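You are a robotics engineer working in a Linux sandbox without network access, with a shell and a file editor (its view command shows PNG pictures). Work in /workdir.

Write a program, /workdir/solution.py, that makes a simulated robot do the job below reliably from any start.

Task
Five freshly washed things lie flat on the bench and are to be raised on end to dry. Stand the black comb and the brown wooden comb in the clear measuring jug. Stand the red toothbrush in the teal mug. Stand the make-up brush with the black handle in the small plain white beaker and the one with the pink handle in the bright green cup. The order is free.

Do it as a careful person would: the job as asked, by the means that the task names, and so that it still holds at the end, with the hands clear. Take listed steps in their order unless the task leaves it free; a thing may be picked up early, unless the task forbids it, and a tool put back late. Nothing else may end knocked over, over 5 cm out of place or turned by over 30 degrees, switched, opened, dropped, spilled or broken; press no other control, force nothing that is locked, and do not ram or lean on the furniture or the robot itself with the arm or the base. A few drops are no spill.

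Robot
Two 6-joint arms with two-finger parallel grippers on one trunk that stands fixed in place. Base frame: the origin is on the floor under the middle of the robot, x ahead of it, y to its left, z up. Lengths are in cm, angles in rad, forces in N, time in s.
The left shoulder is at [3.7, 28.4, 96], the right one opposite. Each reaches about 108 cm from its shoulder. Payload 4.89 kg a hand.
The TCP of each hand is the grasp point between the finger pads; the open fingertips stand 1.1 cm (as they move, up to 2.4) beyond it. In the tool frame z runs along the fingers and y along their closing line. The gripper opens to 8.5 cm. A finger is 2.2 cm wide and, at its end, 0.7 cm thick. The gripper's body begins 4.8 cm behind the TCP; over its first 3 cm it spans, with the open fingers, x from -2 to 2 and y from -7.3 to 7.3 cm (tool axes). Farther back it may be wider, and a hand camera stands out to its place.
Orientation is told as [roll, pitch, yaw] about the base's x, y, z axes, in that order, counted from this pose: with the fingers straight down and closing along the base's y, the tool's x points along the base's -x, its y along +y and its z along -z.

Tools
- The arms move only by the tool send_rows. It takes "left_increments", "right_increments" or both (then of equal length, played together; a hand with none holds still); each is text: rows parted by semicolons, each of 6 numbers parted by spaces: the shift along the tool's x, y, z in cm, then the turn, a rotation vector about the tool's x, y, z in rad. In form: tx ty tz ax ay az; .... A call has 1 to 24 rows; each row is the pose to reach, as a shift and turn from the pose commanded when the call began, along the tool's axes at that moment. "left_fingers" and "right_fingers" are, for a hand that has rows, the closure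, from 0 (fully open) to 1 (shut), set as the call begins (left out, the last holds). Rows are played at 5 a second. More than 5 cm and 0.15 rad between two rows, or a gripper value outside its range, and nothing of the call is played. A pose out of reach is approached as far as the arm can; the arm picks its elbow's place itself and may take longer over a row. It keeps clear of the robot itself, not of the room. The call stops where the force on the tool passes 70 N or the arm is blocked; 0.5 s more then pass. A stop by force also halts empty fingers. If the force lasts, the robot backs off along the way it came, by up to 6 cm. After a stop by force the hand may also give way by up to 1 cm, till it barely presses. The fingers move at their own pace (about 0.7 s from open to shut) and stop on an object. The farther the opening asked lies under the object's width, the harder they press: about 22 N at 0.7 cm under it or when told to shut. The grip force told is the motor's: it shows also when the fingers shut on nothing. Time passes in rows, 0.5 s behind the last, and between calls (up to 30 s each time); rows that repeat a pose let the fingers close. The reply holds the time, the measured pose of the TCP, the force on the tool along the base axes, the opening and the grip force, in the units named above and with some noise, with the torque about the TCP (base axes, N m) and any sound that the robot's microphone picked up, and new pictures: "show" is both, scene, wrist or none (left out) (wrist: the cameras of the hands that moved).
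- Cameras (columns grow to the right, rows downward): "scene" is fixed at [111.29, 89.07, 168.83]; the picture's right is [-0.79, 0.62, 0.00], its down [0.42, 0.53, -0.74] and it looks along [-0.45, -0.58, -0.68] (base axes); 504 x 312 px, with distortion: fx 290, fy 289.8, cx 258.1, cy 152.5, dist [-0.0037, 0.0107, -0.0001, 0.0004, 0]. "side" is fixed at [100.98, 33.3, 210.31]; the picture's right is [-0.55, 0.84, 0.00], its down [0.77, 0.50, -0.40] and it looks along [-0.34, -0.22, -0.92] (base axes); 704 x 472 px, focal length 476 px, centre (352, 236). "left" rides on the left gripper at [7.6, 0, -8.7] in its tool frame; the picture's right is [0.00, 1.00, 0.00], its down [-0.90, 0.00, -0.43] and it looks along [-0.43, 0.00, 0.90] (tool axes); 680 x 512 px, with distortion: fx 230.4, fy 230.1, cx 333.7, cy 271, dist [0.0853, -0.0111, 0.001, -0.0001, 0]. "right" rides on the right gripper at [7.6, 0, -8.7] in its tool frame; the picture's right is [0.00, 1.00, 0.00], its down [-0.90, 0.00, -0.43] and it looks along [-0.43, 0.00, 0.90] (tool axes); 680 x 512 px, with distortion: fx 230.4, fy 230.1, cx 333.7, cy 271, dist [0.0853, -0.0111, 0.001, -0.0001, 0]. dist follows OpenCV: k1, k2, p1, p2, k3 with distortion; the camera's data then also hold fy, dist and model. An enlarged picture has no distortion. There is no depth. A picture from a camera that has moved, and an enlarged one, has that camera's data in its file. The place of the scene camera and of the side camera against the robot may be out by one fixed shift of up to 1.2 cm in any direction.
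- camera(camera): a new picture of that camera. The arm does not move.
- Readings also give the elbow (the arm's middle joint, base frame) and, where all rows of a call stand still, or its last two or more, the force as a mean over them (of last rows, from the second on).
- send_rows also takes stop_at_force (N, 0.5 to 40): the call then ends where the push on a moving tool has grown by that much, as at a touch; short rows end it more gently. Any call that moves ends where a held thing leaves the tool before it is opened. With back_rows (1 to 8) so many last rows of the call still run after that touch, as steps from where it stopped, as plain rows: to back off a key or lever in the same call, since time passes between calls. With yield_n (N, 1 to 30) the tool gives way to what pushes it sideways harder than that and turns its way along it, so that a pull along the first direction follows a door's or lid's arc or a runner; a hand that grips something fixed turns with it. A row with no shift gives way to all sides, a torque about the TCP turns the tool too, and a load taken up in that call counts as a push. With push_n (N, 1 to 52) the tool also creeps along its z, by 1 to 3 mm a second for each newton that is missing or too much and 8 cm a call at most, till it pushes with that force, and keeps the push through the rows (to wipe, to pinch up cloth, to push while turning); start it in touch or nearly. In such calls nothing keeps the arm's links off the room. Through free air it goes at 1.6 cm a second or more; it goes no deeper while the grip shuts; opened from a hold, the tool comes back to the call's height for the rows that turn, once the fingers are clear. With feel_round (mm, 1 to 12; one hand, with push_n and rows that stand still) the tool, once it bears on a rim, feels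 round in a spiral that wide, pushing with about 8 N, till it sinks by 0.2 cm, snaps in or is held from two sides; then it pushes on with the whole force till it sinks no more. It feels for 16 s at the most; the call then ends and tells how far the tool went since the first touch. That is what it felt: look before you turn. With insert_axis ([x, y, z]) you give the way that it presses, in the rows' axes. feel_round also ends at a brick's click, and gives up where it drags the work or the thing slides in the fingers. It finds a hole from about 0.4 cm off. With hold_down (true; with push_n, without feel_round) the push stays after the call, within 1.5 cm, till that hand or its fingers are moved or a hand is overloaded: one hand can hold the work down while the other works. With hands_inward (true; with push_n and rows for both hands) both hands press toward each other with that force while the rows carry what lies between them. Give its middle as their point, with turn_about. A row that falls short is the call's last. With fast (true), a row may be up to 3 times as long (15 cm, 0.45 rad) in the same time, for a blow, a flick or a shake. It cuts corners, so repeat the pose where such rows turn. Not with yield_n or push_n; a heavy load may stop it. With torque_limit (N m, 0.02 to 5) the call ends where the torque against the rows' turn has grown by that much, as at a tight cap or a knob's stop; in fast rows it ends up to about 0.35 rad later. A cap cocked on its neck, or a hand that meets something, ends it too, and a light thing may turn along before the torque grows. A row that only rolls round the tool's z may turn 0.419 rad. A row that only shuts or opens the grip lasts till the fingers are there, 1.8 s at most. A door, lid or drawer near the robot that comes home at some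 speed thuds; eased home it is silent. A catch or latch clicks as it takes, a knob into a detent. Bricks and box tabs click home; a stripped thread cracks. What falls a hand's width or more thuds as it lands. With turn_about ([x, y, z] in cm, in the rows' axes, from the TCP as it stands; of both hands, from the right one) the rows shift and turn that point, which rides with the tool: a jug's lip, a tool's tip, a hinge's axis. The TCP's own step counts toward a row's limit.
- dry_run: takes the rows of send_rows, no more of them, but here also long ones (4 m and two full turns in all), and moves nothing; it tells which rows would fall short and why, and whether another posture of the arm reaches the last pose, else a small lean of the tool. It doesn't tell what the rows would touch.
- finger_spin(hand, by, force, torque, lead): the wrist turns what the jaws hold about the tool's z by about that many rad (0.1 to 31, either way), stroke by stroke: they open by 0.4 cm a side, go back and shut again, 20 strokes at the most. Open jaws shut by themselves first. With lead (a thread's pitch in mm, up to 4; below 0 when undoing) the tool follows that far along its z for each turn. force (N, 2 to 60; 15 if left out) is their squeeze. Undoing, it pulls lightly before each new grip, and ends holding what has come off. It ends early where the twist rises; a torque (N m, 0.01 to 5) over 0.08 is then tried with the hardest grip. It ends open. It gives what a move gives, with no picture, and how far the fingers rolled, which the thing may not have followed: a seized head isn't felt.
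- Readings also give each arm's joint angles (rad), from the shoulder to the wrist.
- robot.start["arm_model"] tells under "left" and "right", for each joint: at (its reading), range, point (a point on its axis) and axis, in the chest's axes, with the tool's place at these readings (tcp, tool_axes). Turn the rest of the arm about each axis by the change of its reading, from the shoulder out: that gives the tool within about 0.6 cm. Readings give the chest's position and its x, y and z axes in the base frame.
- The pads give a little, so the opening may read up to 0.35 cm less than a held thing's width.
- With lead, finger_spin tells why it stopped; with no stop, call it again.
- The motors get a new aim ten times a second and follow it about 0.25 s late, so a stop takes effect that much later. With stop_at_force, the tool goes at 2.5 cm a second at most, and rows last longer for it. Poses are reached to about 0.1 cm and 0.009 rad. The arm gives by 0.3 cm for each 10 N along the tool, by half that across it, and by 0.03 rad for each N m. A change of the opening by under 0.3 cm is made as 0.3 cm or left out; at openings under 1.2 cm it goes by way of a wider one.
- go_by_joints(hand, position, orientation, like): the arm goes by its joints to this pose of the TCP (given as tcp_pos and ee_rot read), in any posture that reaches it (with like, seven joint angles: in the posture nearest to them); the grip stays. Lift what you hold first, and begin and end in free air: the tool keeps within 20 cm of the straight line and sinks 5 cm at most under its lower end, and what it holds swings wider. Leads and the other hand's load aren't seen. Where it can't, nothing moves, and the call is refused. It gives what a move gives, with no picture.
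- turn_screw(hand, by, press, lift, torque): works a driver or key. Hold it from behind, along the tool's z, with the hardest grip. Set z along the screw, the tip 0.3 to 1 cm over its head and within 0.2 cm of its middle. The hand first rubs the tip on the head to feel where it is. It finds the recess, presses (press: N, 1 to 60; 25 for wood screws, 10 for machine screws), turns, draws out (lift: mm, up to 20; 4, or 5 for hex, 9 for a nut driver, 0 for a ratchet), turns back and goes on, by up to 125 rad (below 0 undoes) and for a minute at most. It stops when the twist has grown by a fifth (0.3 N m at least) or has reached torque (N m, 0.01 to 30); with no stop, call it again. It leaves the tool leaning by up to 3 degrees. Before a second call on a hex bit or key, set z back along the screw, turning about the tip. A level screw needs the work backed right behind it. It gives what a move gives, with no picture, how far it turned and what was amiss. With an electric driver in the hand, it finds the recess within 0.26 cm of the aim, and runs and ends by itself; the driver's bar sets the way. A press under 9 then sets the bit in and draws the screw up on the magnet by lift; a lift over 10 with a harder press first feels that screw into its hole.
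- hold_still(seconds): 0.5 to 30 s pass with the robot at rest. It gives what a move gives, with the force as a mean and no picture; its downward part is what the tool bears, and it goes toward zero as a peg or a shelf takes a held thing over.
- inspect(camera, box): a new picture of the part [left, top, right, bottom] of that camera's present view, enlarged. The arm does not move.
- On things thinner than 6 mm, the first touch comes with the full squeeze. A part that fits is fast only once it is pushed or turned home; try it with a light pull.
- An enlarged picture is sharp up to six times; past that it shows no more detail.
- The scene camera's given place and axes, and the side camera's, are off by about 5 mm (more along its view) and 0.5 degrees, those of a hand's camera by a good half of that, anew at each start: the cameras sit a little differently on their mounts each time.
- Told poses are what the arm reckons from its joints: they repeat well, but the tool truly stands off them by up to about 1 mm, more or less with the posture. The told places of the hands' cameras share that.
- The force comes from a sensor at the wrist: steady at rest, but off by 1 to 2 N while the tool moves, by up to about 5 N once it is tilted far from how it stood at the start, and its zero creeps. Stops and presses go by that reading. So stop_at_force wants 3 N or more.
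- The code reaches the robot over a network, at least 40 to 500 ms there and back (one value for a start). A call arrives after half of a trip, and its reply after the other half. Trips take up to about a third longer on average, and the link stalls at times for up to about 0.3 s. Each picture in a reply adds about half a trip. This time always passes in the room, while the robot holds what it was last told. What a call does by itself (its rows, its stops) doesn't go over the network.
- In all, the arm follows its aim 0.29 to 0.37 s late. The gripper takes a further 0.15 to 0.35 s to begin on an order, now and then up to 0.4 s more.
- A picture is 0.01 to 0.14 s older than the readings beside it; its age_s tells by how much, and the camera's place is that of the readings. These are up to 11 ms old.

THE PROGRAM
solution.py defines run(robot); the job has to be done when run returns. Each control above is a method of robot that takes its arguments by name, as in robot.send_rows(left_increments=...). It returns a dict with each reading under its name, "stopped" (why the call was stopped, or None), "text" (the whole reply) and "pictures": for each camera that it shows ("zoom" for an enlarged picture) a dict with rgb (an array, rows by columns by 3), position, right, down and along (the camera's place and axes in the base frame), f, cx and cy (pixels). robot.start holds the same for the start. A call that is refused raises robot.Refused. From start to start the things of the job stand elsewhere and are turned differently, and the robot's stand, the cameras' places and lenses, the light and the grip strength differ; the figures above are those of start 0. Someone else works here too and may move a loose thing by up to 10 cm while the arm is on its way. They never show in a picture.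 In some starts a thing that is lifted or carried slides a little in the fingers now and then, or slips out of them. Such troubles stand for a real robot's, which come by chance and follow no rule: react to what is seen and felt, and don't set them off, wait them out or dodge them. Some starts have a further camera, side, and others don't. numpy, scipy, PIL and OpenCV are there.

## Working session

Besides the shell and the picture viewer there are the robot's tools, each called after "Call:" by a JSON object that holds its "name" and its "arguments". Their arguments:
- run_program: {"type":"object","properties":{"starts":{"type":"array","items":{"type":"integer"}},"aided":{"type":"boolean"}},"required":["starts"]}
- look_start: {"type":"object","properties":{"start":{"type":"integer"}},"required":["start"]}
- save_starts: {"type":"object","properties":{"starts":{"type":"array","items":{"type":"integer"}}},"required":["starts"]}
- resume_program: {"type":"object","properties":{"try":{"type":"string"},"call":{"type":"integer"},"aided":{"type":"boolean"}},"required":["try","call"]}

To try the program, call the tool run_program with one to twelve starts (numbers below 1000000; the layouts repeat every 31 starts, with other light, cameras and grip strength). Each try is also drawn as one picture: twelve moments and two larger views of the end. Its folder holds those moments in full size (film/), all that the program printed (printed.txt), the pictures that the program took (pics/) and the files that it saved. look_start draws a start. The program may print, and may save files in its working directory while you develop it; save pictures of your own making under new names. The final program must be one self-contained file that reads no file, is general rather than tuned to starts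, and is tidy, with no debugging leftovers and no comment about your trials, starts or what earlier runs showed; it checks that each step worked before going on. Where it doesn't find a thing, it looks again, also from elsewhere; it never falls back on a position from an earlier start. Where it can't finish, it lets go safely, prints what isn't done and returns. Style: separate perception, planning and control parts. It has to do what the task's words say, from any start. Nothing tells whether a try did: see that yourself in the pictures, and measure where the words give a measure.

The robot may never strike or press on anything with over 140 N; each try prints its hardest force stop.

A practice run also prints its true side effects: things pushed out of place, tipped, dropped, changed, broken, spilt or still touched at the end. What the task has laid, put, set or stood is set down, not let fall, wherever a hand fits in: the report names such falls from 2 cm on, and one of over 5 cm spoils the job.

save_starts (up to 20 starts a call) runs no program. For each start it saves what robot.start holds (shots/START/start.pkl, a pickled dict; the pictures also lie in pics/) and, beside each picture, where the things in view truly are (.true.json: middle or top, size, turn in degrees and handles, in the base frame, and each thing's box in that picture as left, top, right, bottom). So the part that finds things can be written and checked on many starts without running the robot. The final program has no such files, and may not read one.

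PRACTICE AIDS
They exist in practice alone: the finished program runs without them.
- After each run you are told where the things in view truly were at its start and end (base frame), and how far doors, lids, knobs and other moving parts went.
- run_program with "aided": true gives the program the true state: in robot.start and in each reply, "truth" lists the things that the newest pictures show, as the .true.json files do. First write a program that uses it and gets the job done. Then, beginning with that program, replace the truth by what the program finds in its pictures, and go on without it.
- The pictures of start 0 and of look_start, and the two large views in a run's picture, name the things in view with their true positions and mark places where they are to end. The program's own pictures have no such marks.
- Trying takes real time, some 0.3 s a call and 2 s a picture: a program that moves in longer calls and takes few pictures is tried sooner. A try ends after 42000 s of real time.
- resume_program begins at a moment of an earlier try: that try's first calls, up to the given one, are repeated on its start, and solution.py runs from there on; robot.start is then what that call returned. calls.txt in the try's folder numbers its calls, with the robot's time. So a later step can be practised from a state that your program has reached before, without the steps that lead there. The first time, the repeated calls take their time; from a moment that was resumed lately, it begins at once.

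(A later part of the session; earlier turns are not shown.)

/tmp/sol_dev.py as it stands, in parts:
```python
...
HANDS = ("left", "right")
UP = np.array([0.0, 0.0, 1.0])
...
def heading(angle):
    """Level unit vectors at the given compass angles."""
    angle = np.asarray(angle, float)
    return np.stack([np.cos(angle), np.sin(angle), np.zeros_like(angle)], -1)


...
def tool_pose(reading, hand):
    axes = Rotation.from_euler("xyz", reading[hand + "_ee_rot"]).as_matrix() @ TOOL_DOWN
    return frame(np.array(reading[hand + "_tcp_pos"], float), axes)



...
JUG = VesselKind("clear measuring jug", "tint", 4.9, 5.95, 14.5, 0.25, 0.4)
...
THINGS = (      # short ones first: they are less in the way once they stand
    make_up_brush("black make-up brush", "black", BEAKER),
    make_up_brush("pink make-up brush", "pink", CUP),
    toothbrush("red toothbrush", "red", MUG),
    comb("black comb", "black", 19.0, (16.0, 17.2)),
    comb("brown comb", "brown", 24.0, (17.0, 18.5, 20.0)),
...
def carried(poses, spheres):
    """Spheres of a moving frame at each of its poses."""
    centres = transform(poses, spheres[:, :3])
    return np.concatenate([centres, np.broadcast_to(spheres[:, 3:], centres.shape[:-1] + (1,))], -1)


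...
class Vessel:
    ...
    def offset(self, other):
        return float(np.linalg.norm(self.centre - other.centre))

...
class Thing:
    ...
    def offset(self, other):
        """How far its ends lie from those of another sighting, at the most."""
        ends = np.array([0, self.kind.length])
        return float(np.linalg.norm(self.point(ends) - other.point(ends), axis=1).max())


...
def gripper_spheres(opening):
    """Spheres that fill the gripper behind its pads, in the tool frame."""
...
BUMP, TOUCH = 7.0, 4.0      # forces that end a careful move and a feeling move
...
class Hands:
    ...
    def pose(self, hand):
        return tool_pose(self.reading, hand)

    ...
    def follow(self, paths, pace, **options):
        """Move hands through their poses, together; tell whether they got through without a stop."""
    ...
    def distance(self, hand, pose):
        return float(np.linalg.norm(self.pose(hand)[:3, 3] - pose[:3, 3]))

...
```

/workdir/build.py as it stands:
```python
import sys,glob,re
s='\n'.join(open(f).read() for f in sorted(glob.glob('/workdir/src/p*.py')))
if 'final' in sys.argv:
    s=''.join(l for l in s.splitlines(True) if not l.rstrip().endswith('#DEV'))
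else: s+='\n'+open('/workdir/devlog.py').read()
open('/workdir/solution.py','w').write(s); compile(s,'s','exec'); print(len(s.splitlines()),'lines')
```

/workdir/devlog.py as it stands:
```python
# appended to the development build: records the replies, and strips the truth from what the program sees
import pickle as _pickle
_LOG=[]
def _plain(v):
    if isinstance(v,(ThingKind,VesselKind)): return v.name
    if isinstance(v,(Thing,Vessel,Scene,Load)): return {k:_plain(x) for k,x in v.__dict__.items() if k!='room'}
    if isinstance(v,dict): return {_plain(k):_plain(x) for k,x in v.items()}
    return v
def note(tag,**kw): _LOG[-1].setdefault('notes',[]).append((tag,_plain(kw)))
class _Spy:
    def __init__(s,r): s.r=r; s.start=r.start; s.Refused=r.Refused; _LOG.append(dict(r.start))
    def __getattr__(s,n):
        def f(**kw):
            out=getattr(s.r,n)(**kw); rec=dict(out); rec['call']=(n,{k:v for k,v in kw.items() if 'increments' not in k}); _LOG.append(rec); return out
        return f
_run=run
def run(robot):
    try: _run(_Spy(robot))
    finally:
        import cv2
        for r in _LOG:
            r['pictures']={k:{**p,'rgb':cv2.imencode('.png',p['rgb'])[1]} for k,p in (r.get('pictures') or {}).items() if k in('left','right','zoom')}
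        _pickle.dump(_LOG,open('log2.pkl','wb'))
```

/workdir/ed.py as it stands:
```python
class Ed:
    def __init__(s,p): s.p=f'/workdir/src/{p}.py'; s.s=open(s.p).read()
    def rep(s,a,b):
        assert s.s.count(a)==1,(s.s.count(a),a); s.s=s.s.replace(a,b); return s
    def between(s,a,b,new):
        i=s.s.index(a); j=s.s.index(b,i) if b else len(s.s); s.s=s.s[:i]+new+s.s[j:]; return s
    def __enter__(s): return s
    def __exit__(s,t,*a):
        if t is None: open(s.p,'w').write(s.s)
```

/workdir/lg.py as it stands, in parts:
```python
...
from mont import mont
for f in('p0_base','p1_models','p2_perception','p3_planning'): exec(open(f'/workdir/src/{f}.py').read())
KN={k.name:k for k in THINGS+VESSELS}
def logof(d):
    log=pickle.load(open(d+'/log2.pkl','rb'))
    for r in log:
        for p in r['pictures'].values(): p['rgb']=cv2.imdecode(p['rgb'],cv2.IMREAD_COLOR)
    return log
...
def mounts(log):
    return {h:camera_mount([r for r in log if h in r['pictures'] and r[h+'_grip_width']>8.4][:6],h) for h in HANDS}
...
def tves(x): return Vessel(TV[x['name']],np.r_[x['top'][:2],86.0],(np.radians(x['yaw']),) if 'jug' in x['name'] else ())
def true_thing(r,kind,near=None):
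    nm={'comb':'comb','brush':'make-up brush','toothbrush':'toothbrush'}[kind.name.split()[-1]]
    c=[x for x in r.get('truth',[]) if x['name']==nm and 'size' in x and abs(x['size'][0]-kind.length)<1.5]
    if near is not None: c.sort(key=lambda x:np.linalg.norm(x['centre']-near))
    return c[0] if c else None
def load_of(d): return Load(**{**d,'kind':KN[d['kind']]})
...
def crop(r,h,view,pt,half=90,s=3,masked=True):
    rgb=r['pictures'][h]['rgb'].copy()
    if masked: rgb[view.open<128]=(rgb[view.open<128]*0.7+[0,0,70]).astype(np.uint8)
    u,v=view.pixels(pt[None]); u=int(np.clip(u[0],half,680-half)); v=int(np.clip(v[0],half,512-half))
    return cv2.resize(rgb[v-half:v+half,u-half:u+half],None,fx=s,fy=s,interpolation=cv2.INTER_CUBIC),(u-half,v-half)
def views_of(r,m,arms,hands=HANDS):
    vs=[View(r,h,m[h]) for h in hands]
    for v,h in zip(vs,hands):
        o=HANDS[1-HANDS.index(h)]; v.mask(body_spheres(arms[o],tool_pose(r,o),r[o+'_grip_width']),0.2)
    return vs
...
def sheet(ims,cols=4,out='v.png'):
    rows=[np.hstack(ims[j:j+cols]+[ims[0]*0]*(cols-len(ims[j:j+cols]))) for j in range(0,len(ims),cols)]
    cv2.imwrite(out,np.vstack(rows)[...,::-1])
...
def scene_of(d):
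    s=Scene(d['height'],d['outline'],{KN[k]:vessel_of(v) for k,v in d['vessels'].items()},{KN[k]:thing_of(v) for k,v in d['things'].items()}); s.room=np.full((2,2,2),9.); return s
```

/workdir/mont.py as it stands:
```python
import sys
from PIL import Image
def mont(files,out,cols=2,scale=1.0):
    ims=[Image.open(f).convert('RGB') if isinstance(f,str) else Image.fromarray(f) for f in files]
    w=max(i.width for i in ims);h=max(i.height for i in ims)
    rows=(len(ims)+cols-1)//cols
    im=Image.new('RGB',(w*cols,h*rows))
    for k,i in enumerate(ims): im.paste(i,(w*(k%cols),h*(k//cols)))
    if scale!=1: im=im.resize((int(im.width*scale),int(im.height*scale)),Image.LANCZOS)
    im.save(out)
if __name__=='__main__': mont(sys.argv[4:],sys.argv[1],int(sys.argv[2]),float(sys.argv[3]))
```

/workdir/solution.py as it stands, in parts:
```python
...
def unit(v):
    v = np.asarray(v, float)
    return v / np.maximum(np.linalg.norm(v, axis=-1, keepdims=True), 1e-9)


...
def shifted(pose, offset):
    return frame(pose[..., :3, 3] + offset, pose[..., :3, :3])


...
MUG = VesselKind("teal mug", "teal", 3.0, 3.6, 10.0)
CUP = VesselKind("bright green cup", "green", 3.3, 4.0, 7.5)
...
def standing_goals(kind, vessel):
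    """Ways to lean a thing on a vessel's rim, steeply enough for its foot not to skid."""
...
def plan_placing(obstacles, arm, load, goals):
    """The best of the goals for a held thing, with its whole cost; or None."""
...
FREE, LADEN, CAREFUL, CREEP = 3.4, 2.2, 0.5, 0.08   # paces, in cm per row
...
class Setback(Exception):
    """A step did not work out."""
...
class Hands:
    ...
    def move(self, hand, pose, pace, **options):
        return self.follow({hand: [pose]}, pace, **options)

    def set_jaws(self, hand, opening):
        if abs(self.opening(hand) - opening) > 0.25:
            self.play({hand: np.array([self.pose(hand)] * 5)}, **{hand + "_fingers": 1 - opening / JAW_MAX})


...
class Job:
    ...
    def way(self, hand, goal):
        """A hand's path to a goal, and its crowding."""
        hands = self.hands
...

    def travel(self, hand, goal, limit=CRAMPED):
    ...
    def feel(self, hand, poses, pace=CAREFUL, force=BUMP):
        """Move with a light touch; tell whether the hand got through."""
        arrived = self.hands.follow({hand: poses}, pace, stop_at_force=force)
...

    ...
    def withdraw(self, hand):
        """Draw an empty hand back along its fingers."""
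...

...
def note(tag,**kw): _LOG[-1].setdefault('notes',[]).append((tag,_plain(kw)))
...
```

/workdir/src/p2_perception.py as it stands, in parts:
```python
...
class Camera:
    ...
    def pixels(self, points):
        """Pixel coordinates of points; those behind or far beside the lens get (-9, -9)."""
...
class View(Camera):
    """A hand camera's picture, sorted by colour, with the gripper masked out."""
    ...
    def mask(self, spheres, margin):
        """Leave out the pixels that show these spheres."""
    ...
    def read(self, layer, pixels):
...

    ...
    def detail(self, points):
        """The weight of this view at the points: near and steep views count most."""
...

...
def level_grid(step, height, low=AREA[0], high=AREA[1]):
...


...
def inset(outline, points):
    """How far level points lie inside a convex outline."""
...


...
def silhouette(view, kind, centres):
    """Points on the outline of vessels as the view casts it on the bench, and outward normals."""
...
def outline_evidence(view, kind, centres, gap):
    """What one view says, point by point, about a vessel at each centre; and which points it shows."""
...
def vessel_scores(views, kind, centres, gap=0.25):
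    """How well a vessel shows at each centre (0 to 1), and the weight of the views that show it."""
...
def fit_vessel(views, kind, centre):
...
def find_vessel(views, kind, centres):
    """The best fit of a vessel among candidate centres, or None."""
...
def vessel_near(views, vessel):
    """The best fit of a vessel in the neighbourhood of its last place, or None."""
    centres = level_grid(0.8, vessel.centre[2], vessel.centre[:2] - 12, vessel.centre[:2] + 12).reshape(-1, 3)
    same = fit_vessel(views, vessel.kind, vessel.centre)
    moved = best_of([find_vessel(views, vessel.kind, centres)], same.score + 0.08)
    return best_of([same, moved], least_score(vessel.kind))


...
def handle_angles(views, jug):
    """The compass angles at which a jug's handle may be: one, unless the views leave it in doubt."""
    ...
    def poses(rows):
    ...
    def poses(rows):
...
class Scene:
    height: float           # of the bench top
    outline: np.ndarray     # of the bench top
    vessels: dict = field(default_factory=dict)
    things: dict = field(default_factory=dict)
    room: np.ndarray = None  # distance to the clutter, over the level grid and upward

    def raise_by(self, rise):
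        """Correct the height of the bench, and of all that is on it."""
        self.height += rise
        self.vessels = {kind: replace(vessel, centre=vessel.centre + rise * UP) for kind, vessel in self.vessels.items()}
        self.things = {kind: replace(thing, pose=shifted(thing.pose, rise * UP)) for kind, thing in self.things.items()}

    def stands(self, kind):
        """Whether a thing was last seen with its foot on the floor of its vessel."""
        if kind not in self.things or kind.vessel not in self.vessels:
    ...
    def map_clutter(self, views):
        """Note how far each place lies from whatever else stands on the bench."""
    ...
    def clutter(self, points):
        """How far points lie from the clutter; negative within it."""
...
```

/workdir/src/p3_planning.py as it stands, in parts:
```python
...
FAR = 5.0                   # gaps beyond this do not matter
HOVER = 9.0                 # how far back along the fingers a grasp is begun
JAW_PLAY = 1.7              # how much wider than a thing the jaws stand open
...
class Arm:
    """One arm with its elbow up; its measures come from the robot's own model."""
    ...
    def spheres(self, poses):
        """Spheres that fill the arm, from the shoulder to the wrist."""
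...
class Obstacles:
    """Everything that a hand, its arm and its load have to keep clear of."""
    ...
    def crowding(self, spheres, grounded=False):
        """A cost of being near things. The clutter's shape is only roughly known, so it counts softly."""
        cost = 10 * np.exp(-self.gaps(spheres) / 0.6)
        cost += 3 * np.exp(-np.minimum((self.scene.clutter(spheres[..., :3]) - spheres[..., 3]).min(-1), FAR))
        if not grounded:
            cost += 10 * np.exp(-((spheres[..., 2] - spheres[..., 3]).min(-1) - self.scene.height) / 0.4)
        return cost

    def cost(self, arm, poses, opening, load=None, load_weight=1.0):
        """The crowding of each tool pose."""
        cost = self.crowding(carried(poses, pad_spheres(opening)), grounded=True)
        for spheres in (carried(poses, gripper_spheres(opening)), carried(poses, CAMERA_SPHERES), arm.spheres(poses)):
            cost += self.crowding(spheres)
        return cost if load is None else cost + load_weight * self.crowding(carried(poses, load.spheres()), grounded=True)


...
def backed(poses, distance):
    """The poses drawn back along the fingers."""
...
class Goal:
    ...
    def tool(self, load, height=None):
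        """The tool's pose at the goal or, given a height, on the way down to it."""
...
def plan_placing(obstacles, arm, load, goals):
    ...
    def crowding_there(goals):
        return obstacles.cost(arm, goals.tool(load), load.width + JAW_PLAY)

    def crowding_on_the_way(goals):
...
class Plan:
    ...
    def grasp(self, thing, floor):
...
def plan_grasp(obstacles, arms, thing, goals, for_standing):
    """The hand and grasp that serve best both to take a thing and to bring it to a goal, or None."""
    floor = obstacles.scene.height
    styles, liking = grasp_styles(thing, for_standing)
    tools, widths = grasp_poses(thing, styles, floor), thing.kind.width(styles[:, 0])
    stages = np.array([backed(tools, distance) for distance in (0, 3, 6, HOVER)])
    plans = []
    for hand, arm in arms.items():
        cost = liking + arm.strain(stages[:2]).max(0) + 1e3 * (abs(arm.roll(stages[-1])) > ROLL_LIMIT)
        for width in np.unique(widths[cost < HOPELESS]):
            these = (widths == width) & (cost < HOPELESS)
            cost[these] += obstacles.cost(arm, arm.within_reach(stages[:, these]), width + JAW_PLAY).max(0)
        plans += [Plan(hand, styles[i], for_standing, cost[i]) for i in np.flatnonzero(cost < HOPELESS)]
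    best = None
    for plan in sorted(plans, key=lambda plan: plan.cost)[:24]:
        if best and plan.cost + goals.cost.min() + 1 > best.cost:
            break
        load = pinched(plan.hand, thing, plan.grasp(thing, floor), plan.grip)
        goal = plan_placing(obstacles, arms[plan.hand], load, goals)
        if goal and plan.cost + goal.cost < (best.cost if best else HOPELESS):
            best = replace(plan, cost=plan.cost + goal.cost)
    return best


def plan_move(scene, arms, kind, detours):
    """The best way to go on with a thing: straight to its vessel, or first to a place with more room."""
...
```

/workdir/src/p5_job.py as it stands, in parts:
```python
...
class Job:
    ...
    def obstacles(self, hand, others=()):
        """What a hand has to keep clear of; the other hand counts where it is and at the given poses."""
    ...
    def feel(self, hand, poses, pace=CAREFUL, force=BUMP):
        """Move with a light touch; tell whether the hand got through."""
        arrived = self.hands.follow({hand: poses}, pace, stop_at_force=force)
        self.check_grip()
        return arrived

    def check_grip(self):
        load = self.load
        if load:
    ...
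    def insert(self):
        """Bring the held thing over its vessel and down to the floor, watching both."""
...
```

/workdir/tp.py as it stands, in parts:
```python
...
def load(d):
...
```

```bash
cd /workdir && cat > t42.py <<'EOF'
exec(open('/workdir/lg.py').read())
log=logof('runs/016_start89'); m=mounts(log)
vs=[View(log[j],h,m[h]) for j in (121,123,125,127,129) for h in HANDS]
s=scene_of(log[133]['notes'][0][1]['scene'])
got={}; df=distance_field
def distance_field(t): got['t']=t.copy(); return df(t)
s.map_clutter(vs); t=got['t']
for x in log[125]['truth']+log[127]['truth']:
    if 'steril' in x['name'] and 'size' in x: print(x['name'],x['centre'],x['size'])
np.set_printoptions(linewidth=250,precision=1,suppress=True)
xs=np.arange(82,97,1); ys=np.arange(18,50,1.5)
print('   ',ys)
for x in xs: print(x,t[int((x-42)*2),((ys+92)*2).astype(int)])
T=tool_pose(log[135],'left'); sp=carried(T,gripper_spheres(4.5)); g=s.clutter(sp[:,:3])-sp[:,3]; i=np.argsort(g)[:5]; print(sp[i],g[i])
arms={h:Arm(log[0],h) for h in HANDS}
p=plan_move(s,arms,THINGS[3],0); print(p)
T=p.grasp(s.things[THINGS[3]],s.height);sp=carried(T,gripper_spheres(4.5)); g=s.clutter(sp[:,:3])-sp[:,3]; i=np.argsort(g)[:5]; print(sp[i],g[i])
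o=Obstacles(s,THINGS[3]); print(o.cost(arms['left'],T[None],4.5))
cv2.imwrite('v.png',cv2.resize(log[133]['pictures']['left']['rgb'],None,fx=1.5,fy=1.5)[...,::-1])
EOF
python3 t42.py
```

```text
    [18.  19.5 21.  22.5 24.  25.5 27.  28.5 30.  31.5 33.  34.5 36.  37.5 39.  40.5 42.  43.5 45.  46.5 48.  49.5]
82 [0. 0. 0. 0. 0. 0. 0. 0. 0. 0. 0. 0. 0. 0. 0. 0. 0. 0. 0. 0. 0. 0.]
83 [0.  0.  0.  0.  0.  0.  0.  0.  0.  0.  0.  0.  0.  8.3 2.3 1.2 0.  0.  0.  0.  0.  0. ]
84 [0.  0.  0.  0.  0.  0.  0.  0.  0.  0.  1.2 7.5 8.3 8.3 2.3 2.3 1.2 0.  0.  0.  0.  0. ]
85 [0.  4.9 5.8 6.6 6.6 7.5 7.5 4.9 8.3 8.3 7.5 8.3 8.3 8.3 4.  4.  4.  1.2 0.  0.  0.  0. ]
86 [0.5 4.9 5.8 6.6 6.6 8.3 8.3 8.3 8.3 8.3 8.3 8.3 8.3 8.3 8.3 5.8 4.9 6.6 0.  0.  0.  0. ]
87 [4.  5.8 6.6 6.6 6.6 8.3 8.3 8.3 8.3 8.3 8.3 8.3 8.3 8.3 8.3 6.6 6.6 6.6 3.2 0.  0.  0. ]
88 [4.  5.8 6.6 6.6 6.6 8.3 8.3 8.3 8.3 8.3 8.3 8.3 8.3 8.3 8.3 6.6 6.6 6.6 3.2 0.  0.  0. ]
89 [2.3 5.8 6.6 6.6 6.6 7.5 8.3 8.3 8.3 8.3 8.3 8.3 8.3 8.3 8.3 4.9 6.6 6.6 3.2 0.  0.  0. ]
90 [4.9 5.8 5.8 6.6 6.6 7.5 8.3 8.3 8.3 8.3 8.3 8.3 8.3 8.3 8.3 4.  6.6 6.6 4.  0.  0.  0. ]
91 [4.9 4.9 5.8 6.6 6.6 8.3 8.3 8.3 8.3 8.3 8.3 8.3 8.3 8.3 8.3 7.5 6.6 6.6 4.  0.  0.  0. ]
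92 [0.5 5.8 6.6 6.6 6.6 8.3 8.3 8.3 8.3 8.3 8.3 8.3 8.3 8.3 8.3 7.5 6.6 6.6 4.  0.  0.  0. ]
93 [0.5 5.8 5.8 6.6 6.6 7.5 8.3 8.3 7.5 7.5 7.5 7.5 7.5 7.5 7.5 6.6 6.6 6.6 3.2 0.  0.  0. ]
94 [0.5 5.8 5.8 5.8 6.6 7.5 6.6 7.5 7.5 6.6 6.6 6.6 5.8 5.8 5.8 4.9 5.8 5.8 3.2 0.  0.  0. ]
95 [0.5 4.  4.9 4.9 4.9 5.8 4.9 3.2 3.2 3.2 3.2 3.2 2.3 2.3 2.3 1.2 3.2 6.6 0.  0.  0.  0. ]
96 [0.  1.2 1.2 2.3 2.3 1.2 1.2 1.2 0.5 0.5 0.5 0.5 0.5 0.5 0.5 0.5 4.  6.6 5.8 0.  0.  0. ]
[[85.6 43.6 93.3  0.8]
 [85.5 43.6 93.1  0.8]
 [84.2 42.5 92.3  0.9]
 [86.1 43.3 94.3  0.8]
 [84.  43.  92.4  0.8]] [0.3 0.3 1.1 1.1 1.2]
Plan(hand='left', style=array([16. ,  0.5,  0. ,  0. ]), for_standing=True, cost=np.float64(10.539550988115613))
[[85.8 44.  92.2  0.8]
 [85.1 44.2 90.9  0.8]
 [83.1 38.9 98.4  3.9]
 [86.3 43.7 93.2  0.8]
 [85.2 44.3 91.2  0.8]] [-0.3 -0.1  0.1  0.2  0.3]
[4.9]
```

View /workdir/v.png

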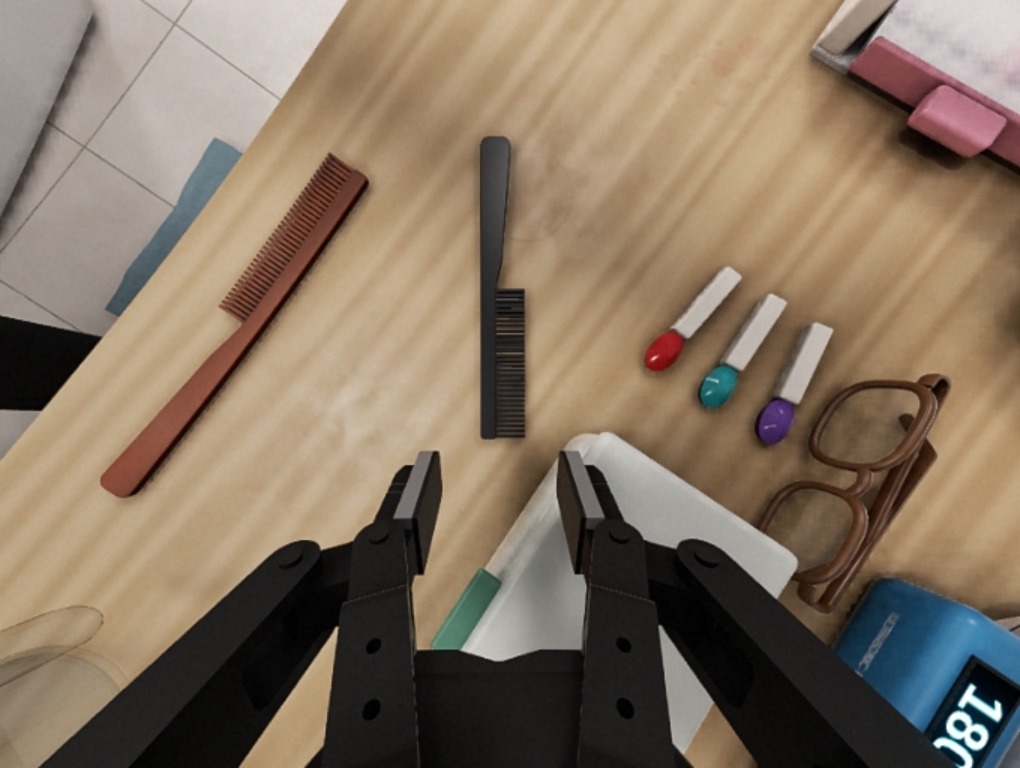

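```bash
cd /workdir && cat > /tmp/e.py <<'EOF'
import sys; sys.path.insert(0,'/workdir')
from ed import Ed
with Ed('p2_perception') as e:
    e.rep('''    room: np.ndarray = None  # distance to the clutter, over the level grid and upward
''','''    room: np.ndarray = None  # distance to the clutter, over the level grid and upward
    bumps: list = field(default_factory=list)   # tool poses at which a hand met something unforeseen
''')
with Ed('p3_planning') as e:
    e.rep("cost += 3 * np.exp(-np.minimum((self.scene.clutter(spheres[..., :3]) - spheres[..., 3]).min(-1), FAR))",
          "cost += 6 * np.exp(-np.minimum((self.scene.clutter(spheres[..., :3]) - spheres[..., 3]).min(-1), FAR) / 0.8)")
    e.rep('''    def cost(self, arm, poses, opening, load=None, load_weight=1.0):''','''    def wariness(self, poses):
        """A cost of going again where a hand has bumped into something."""
        knuckles = backed(poses, 4)[..., :3, 3]
        return sum((15 * np.exp(-(np.linalg.norm(knuckles - backed(bump, 4)[:3, 3], axis=-1) / 2.5) ** 2)
                    for bump in self.scene.bumps), np.zeros(poses.shape[:-2]))

    def cost(self, arm, poses, opening, load=None, load_weight=1.0):''')
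    e.rep('''        return obstacles.cost(arm, goals.tool(load), load.width + JAW_PLAY)
''','''        down = np.array([goals.tool(load, height) for height in np.linspace(0, goals.entry, 7)])
        return obstacles.cost(arm, goals.tool(load), load.width + JAW_PLAY) + obstacles.wariness(down).max(0) / 2
''')
    e.rep('''    stages = np.array([backed(tools, distance) for distance in (0, 3, 6, HOVER)])
''','''    stages = np.array([backed(tools, distance) for distance in (0, 3, 6, HOVER)])
    liking += obstacles.wariness(stages).max(0)
''')
with Ed('p5_job') as e:
    e.rep('''        arrived = self.hands.follow({hand: poses}, pace, stop_at_force=force)
        self.check_grip()
''','''        arrived = self.hands.follow({hand: poses}, pace, stop_at_force=force)
        self.check_grip()
        if not arrived and force >= BUMP:
            print('  bump', hand, self.hands.pose(hand)[:3, 3].round(1), round(self.hands.distance(hand, poses[-1]), 1))  #DEV
            self.scene.bumps.append(self.hands.pose(hand))
''')
EOF
python3 /tmp/e.py; cat > t43.py <<'EOF'
exec(open('/workdir/lg.py').read())
# all vessel checks in hover sights: false alarms
for d in sys.argv[1:]:
    log=logof(d); m=mounts(log); arms={h:Arm(log[0],h) for h in HANDS}
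    for i,r in enumerate(log):
        for t,n in r.get('notes',[]):
            if t=='look' and len(n['hands'])==1 and not n['load']:
                s=scene_of(n['scene']); vs=views_of(r,m,arms,n['hands'])
                for k,v in s.vessels.items():
                    f=vessel_near(vs,v)
                    if f and f.offset(v)>2.5 and f.score>0.4:
                        print(d,i,k.name,round(f.score,2),f.centre.round(1),v.centre.round(1),'same',fit_vessel(vs,k,v.centre).score,vessel_scores(vs,k,np.array([f.centre,v.centre])))
                        if f.score>0.47:
                            im=r['pictures'][n['hands'][0]]['rgb'].copy()
                            for c,col in((f,(255,0,0)),(v,(0,0,255))):
                                P=silhouette(vs[0],k,c.centre[None])[0][0]; u,w=vs[0].pixels(P)
                                for a,b in zip(u,w): cv2.circle(im,(int(a),int(b)),1,col,-1)
                            cv2.imwrite('v.png',cv2.resize(im,None,fx=1.5,fy=1.5)[...,::-1])
EOF
python3 t43.py runs/016_start91
```

```text
runs/016_start91 17 white beaker 0.41 [ 70.4 -10.6  86.5] [ 74.9 -12.7  86.5] same 0.27084531758328995 (array([0.40780194, 0.08534696]), array([0.5       , 0.95833333]))
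runs/016_start91 134 bright green cup 0.51 [ 58.9 -13.2  86. ] [59.2 -9.3 86. ] same 0.43032059265721223 (array([0.51347479, 0.30586694]), array([0.45833333, 0.83333333]))
```

View /workdir/v.png

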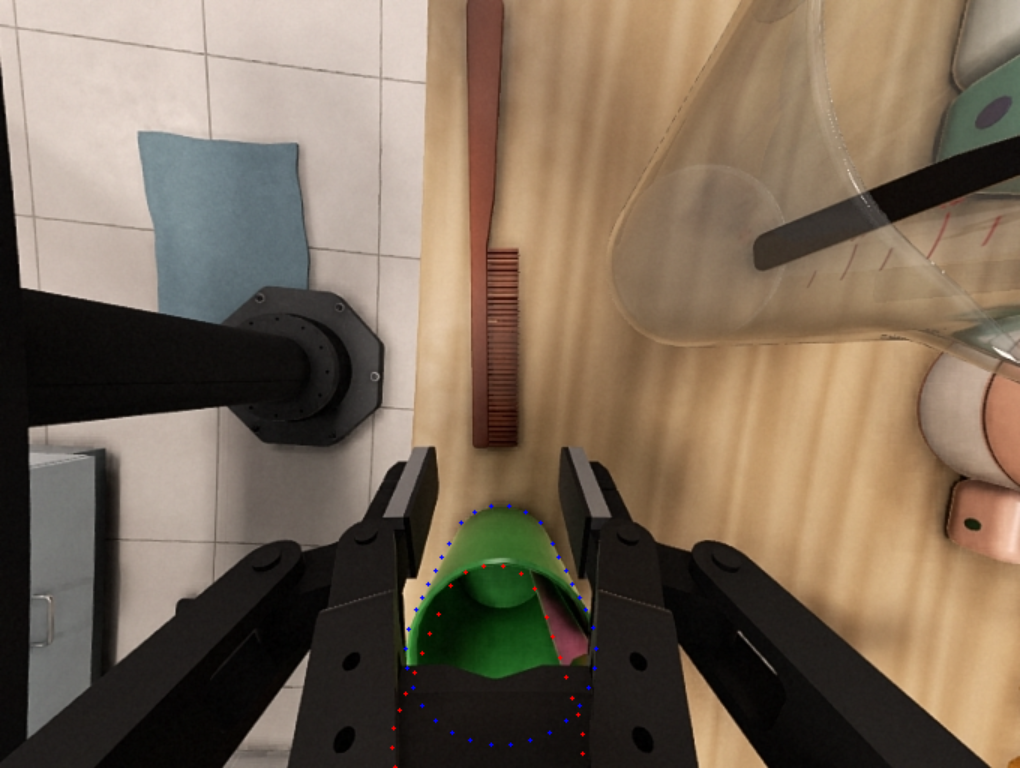

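```bash
cd /workdir && sed -i 's/moved = best_of(\[find_vessel(views, vessel.kind, centres)\], same.score + 0.08)/moved = best_of([find_vessel(views, vessel.kind, centres)], same.score + 0.15)/' src/p2_perception.py && cat > t44.py <<'EOF'
exec(open('/workdir/lg.py').read())
d=sys.argv[1]; log=logof(d); m=mounts(log); arms={h:Arm(log[0],h) for h in HANDS}; ims=[]
for i,r in enumerate(log):
    for t,n in r.get('notes',[]):
        if t=='look' and n['load'] and n['load']['kind']=='brown comb':
            s=scene_of(n['scene']); vs=views_of(r,m,arms,n['hands']); v=s.vessels[JUG]; L=load_of(n['load'])
            for view,h in zip(vs,n['hands']):
                view.mask(carried(tool_pose(r,L.hand),L.spheres()),0.3)
                ev,seen=outline_evidence(view,JUG,v.centre[None],0.25)
                f=fit_vessel([view],JUG,v.centre)
                print(i,h,'%.2f %.1f'%(f.score,f.offset(v)),'det %.2f'%view.detail(v.centre),[(round(float(ev[0][a:b][seen[0][a:b]].mean()),2),int(seen[0][a:b].sum())) if seen[0][a:b].any() else None for a,b in ((0,20),(20,26),(26,36),(36,54),(54,72))])
                im,off=crop(r,h,view,v.centre+7*UP,half=125,s=1.5)
                P=silhouette(view,JUG,v.centre[None])[0][0]; u,w=view.pixels(P)
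                for a,b,e,se in zip(u,w,ev[0],seen[0]):
                    if se: cv2.circle(im,(int((a-off[0])*1.5),int((b-off[1])*1.5)),1,(0,200,0) if e>0.3 else (255,0,0) if e<0 else (0,0,255),-1)
                ims.append(im)
sheet(ims[:12])
EOF
python3 t44.py runs/016_start62
```

```text
139 left 0.15 1.1 det 1.07 [(-0.02, 7), None, None, None, (0.07, 5)]
139 right 0.24 0.6 det 0.74 [(-0.08, 17), (0.15, 6), (0.52, 10), (0.03, 18), (0.26, 17)]
141 left 0.23 0.4 det 1.34 [(-0.12, 11), None, None, None, (0.09, 9)]
141 right 0.22 0.6 det 0.74 [(-0.09, 17), (0.07, 6), (0.47, 10), (0.02, 18), (0.25, 17)]
144 right 0.29 0.5 det 1.03 [(-0.02, 17), (-0.01, 6), (0.56, 10), (0.1, 18), (0.32, 16)]
146 right 0.23 0.3 det 0.55 [(0.03, 17), (0.7, 6), (-0.02, 10), (0.15, 18), (0.07, 17)]
149 right 0.20 0.4 det 0.85 [(0.04, 20), (0.52, 6), (0.54, 10), (0.11, 18), (0.11, 18)]
151 left 0.23 0.4 det 1.07 [(0.53, 7), None, None, None, (0.31, 5)]
151 right 0.21 0.4 det 0.87 [(0.24, 19), (0.59, 6), (0.03, 10), (0.27, 18), (0.09, 18)]
153 left 0.18 0.1 det 1.33 [(0.36, 10), None, None, None, (0.13, 7)]
153 right 0.21 0.4 det 0.87 [(0.26, 18), (0.47, 6), (-0.03, 10), (0.21, 18), (0.1, 17)]
156 right 0.28 0.5 det 0.86 [(0.13, 20), (0.06, 6), (0.15, 10), (0.2, 18), (0.01, 18)]
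159 right 0.23 0.1 det 0.85 [(-0.0, 20), (0.54, 6), (0.76, 10), (0.06, 18), (0.29, 18)]
161 right 0.22 0.2 det 0.48 [(0.17, 17), (0.33, 6), (0.61, 10), (0.22, 18), (0.36, 16)]
163 left 0.21 0.4 det 1.07 [(0.55, 7), None, None, None, (0.08, 5)]
163 right 0.25 0.2 det 0.75 [(0.26, 17), (0.31, 6), (0.52, 10), (0.29, 18), (0.13, 16)]
165 left 0.20 0.4 det 1.33 [(0.33, 10), None, None, None, (0.02, 7)]
165 right 0.24 0.2 det 0.75 [(0.23, 17), (0.33, 6), (0.51, 10), (0.29, 18), (0.16, 17)]
```

View /workdir/v.png

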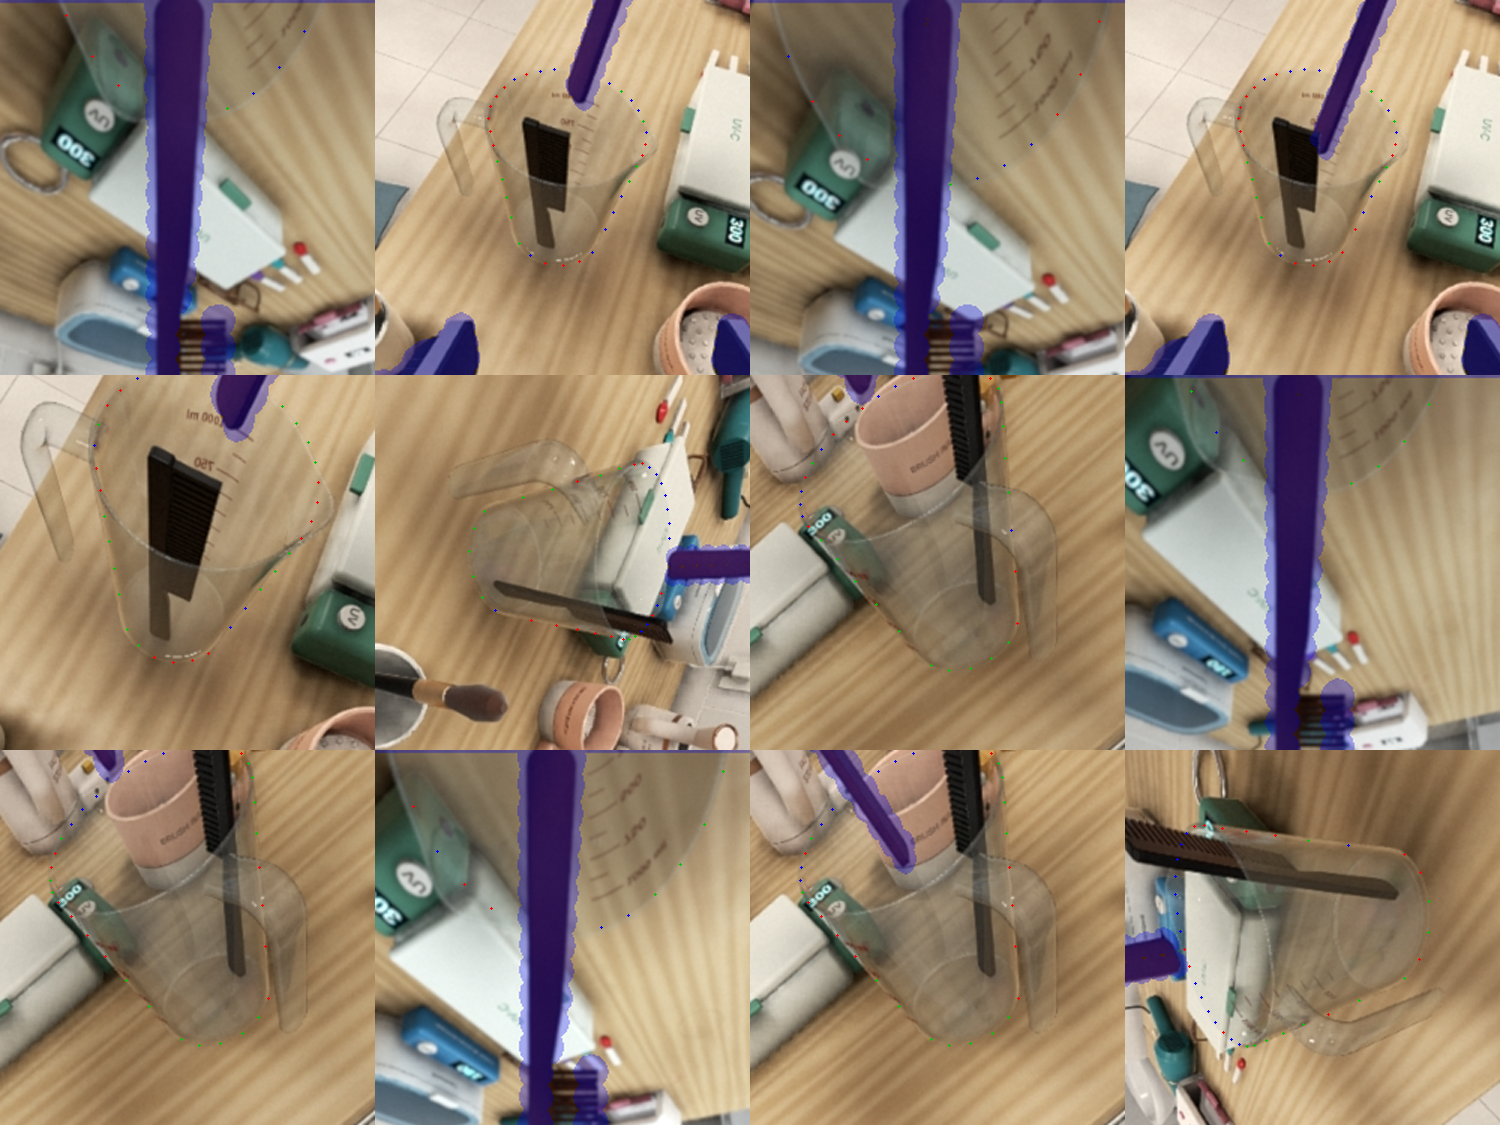

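```bash
cd /workdir && cat > t45.py <<'EOF'
exec(open('/workdir/lg.py').read())
rng=np.random.default_rng(0); out=[]
for d in sys.argv[1:]:
    log=logof(d); m=mounts(log); arms={h:Arm(log[0],h) for h in HANDS}; cnt=0
    tj=[tves(x) for r in log for x in r.get('truth',[]) if x['name']=='bench jug' and 'top' in x][0]
    for i,r in enumerate(log):
        for t,n in r.get('notes',[]):
            if t=='look' and n['load'] and 'comb' in n['load']['kind'] and len(n['hands'])==2:
                cnt+=1
                if cnt%2==0: continue
                s=scene_of(n['scene']); vs=views_of(r,m,arms,n['hands']); v=s.vessels[JUG]; L=load_of(n['load'])
                for view in vs: view.mask(carried(tool_pose(r,L.hand),L.spheres()),0.3)
                same=fit_vessel(vs,JUG,v.centre); centres=level_grid(0.8,v.centre[2],v.centre[:2]-12,v.centre[:2]+12).reshape(-1,3)
                mv=find_vessel(vs,JUG,centres)
                nulls=[]
                for _ in range(12):
                    c=v.centre+heading(rng.uniform(0,6.28))*rng.uniform(3,10); f=fit_vessel(vs,JUG,c); nulls.append((f.score,np.linalg.norm(f.centre-c)))
                out.append((same.score,same.offset(v),mv.score if mv else 0,mv.offset(v) if mv else -1,nulls))
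                print(d[-2:],i,'same %.2f %.1f'%out[-1][:2],'moved %.2f %.1f'%out[-1][2:4],'null',sorted(round(a,2) for a,b in nulls if b<1.2)[-3:])
EOF
(python3 t45.py runs/016_start{85,88,89,90,91,92,62,63} > /tmp/a.txt &  python3 t45.py runs/015_start{73,75,76,77,79,80,81,86,87} > /tmp/b.txt; wait); cat /tmp/a.txt /tmp/b.txt
```

```text
85 113 same 0.47 0.2 moved 0.47 0.2 null [0.1, 0.1, 0.11]
85 145 same 0.25 0.0 moved 0.25 0.0 null [0.06, 0.07, 0.09]
88 132 same 0.37 0.1 moved 0.37 0.1 null [0.06, 0.09, 0.09]
88 161 same 0.41 0.2 moved 0.41 0.2 null [0.12, 0.12, 0.17]
89 261 same 0.42 0.0 moved 0.42 0.0 null [0.1, 0.1, 0.12]
89 289 same 0.37 0.2 moved 0.37 0.2 null [0.08, 0.1, 0.12]
89 294 same 0.37 0.2 moved 0.37 0.2 null [0.11, 0.11, 0.13]
90 151 same 0.31 0.1 moved 0.31 0.1 null [0.07, 0.09, 0.1]
90 177 same 0.36 0.1 moved 0.36 0.1 null [0.11, 0.12, 0.14]
91 120 same 0.31 0.2 moved 0.31 0.2 null [0.09, 0.09, 0.1]
91 165 same 0.38 0.3 moved 0.38 0.3 null [0.08, 0.1, 0.13]
92 113 same 0.31 0.3 moved 0.31 0.3 null [0.09, 0.1, 0.12]
92 117 same 0.32 0.1 moved 0.32 0.1 null [0.11, 0.11, 0.14]
92 144 same 0.25 0.3 moved 0.25 0.3 null [0.09, 0.1, 0.11]
62 112 same 0.29 0.3 moved 0.29 0.3 null [0.07, 0.09, 0.11]
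62 139 same 0.23 0.5 moved 0.23 0.5 null [0.1, 0.11, 0.15]
62 151 same 0.21 0.4 moved 0.21 0.4 null [0.12, 0.12, 0.13]
62 163 same 0.27 0.1 moved 0.27 0.1 null [0.09, 0.14, 0.16]
63 113 same 0.36 0.2 moved 0.36 0.1 null [0.06, 0.09, 0.11]
63 141 same 0.22 0.1 moved 0.22 0.1 null [0.09, 0.1, 0.12]
73 110 same 0.42 0.2 moved 0.42 0.1 null [0.09, 0.1, 0.11]
73 142 same 0.23 0.1 moved 0.23 0.1 null [0.07, 0.09, 0.12]
75 146 same 0.38 0.3 moved 0.38 0.3 null [0.1, 0.12, 0.12]
75 151 same 0.37 0.2 moved 0.37 0.2 null [0.07, 0.08, 0.14]
75 178 same 0.36 0.3 moved 0.36 0.3 null [0.08, 0.09, 0.12]
76 156 same 0.23 0.3 moved 0.23 0.3 null [0.08, 0.09, 0.13]
76 161 same 0.27 0.2 moved 0.27 0.2 null [0.09, 0.09, 0.1]
76 214 same 0.43 0.2 moved 0.43 0.2 null [0.11, 0.14, 0.19]
77 140 same 0.39 0.1 moved 0.39 0.1 null [0.09, 0.1, 0.12]
77 145 same 0.30 0.1 moved 0.30 0.2 null [0.07, 0.08, 0.09]
77 173 same 0.30 0.2 moved 0.30 0.2 null [0.07, 0.07, 0.13]
79 112 same 0.37 0.2 moved 0.37 0.2 null [0.08, 0.09, 0.1]
79 139 same 0.36 0.1 moved 0.36 0.1 null [0.09, 0.09, 0.11]
80 133 same 0.37 0.2 moved 0.37 0.2 null [0.1, 0.1, 0.12]
80 159 same 0.28 0.3 moved 0.28 0.3 null [0.08, 0.09, 0.09]
81 113 same 0.39 0.2 moved 0.39 0.2 null [0.1, 0.12, 0.13]
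81 140 same 0.31 0.0 moved 0.31 0.0 null [0.05, 0.08, 0.11]
86 129 same 0.36 0.2 moved 0.36 0.2 null [0.08, 0.09, 0.1]
86 157 same 0.43 0.3 moved 0.43 0.3 null [0.08, 0.09, 0.12]
87 137 same 0.37 0.2 moved 0.37 0.2 null [0.06, 0.08, 0.12]
87 192 same 0.29 0.1 moved 0.29 0.1 null [0.06, 0.07, 0.07]
```

```bash
cd /workdir && cat > /tmp/e.py <<'EOF'
import sys; sys.path.insert(0,'/workdir')
from ed import Ed
with Ed('p2_perception') as e:
    e.rep("= 0.35, 0.2, 0.47","= 0.35, 0.17, 0.47")
    e.between('''        last = self.vessels.pop(kind, None)''','''    def note_thing''','''        last = self.vessels.pop(kind, None)
        centres = level_grid(0.8, self.height).reshape(-1, 3)
        centres = centres[inset(self.outline, centres) > 0]
        for other in self.vessels.values():
            centres = centres[np.linalg.norm(centres - other.centre, axis=1) > kind.base + other.kind.base]
        vessel = (last and vessel_near(views, last)) or find_vessel(views, kind, centres)
        if vessel:
            if kind.clear:
                vessel.handles = last.handles if last and last.offset(vessel) < 1 else handle_angles(views, vessel)
            self.vessels[kind] = vessel

''')
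EOF
python3 /tmp/e.py; cat > t46.py <<'EOF'
exec(open('/workdir/lg.py').read())
for d in sorted(glob.glob('runs/01[0-9]_start*')):
    if not glob.glob(d+'/log2.pkl'): continue
    log=pickle.load(open(d+'/log2.pkl','rb'))
    for i,r in enumerate(log):
        for t,n in r.get('notes',[]):
            if t=='slip':
                h=n['hand']; j=max(k for k in range(1,i) if log[k]['call'][1].get(h+'_fingers')==1.0)
                P=np.array([log[k][h+'_tcp_pos'] for k in range(j,i+1)]); k=KN[n['kind']]
                after=[x for q in log[i+1:i+16] if q['pictures'] for x in [true_thing(q,k,P[-1])] if x]
                print(d[5:],n['kind'][:8],'t %.0f'%(r['time']-log[j]['time']),'rise %.0f'%(P[-1,2]-P[0,2]),'level %.0f'%np.linalg.norm((P[-1]-P[0])[:2]),'from',P[0].round(),'landed',after and (after[-1]['centre'],after[-1]['tilt']))
EOF
python3 t46.py
```

```text
011_start16 black co t 16 rise 13 level 4 from [76. 38. 89.] landed ([74.5, 35.0, 86.2], 0)
012_start69 red toot t 12 rise 16 level 0 from [ 64. -59.  89.] landed ([67.4, -61.4, 86.7], 0)
012_start72 red toot t 4 rise 4 level 0 from [ 67. -50.  89.] landed ([69.8, -45.2, 86.7], 0)
012_start73 red toot t 4 rise 4 level 0 from [ 74. -56.  89.] landed ([68.6, -55.1, 86.7], 0)
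012_start73 red toot t 14 rise 16 level 1 from [ 74. -56.  89.] landed ([70.9, -55.1, 86.7], 0)
012_start73 brown co t 13 rise 10 level 3 from [55. 31. 89.] landed ([62.4, 32.9, 86.2], 180)
015_start75 black co t 15 rise 10 level 0 from [70. 54. 89.] landed ([76.1, 49.3, 86.2], 0)
015_start76 red toot t 4 rise 5 level 0 from [ 84. -52.  89.] landed ([80.7, -48.3, 86.7], 0)
015_start76 brown co t 4 rise 4 level 0 from [69. 50. 89.] landed ([69.1, 42.4, 86.2], 0)
015_start87 red toot t 3 rise 5 level 0 from [ 84. -66.  89.] landed ([84.2, -61.7, 86.7], 0)
015_start87 brown co t 13 rise 37 level 0 from [68. 43. 89.] landed ([70.6, 51.7, 86.2], 0)
016_start89 black co t 8 rise 17 level 0 from [78. 47. 88.] landed ([76.2, 49.0, 86.2], 0)
016_start89 brown co t 13 rise 35 level 1 from [64. 46. 89.] landed ([64.2, 37.8, 86.2], 0)
016_start89 brown co t 11 rise 15 level 0 from [64. 46. 89.] landed ([65.6, 40.4, 86.2], 0)
016_start90 black co t 14 rise 21 level 0 from [69. 42. 89.] landed ([74.3, 35.3, 86.2], 0)
```

```bash
cd /workdir && cat > faults.py <<'EOF'
# development only: deliberate mishaps, to exercise the recovery code
import os as _os
_S=int(_os.getcwd().split('start')[-1]); _done=set(); _insert=Job.insert
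_PLAN={ 93:[('red too','wrong',CUP),('black c','moved',None)], 94:[('black m','wrong',MUG),('brown c','rim',None)],
        95:[('pink ma','rim',None),('red too','moved',None)], 96:[('red too','rim',None),('black c','rim',None)],
        97:[('black m','mid',None),('brown c','mid',None)], 98:[('pink ma','wrong',JUG),('red too','mid',None)],
        99:[('black m','rim',None),('pink ma','moved',None),('black c','mid',None)], 100:[('pink ma','mid',None),('brown c','moved',None),('red too','own',None)]}
def insert(self):
    load=self.load; hand=load.hand; kind=load.kind
    for name,what,arg in _PLAN.get(_S,[]):
        if kind.name.startswith(name) and name not in _done:
            _done.add(name); print('FAULT',name,what)
            if what=='moved':
                v=self.scene.vessels[kind.vessel]; self.scene.vessels[kind.vessel]=replace(v,centre=v.centre+[-3.5,-5,0]); break
            goal=plan_placing(Obstacles(self.scene),self.arms[hand],load,standing_goals(kind,self.scene.vessels[arg or kind.vessel]))
            over=goal.tool(load,goal.entry)
            if what=='mid':
                path,_=self.way(hand,over); self.hands.follow({hand:path[:34]},LADEN)
            else:
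                self.travel(hand,over)
                if what=='wrong': self.feel(hand,[goal.tool(load,0.8)])
                if what=='rim':
                    v=self.scene.vessels[kind.vessel]; foot=(over@load.hold)[:3,3]; out=unit((over@load.hold)[:3,0]*[1,1,0])
                    self.hands.move(hand,shifted(over,(v.centre+out*(v.kind.rim-0.1)-foot)*[1,1,0]),LADEN)
            self.check_grip(); self.hands.set_jaws(hand,5); self.load=None; note('slip',hand=hand,kind=kind)
            if what=='wrong': self.withdraw(hand)
            raise Setback('dropped on purpose')
    return _insert(self)
Job.insert=insert
EOF
python3 build.py && cat faults.py >> solution.py
```

```text
1948 lines
```

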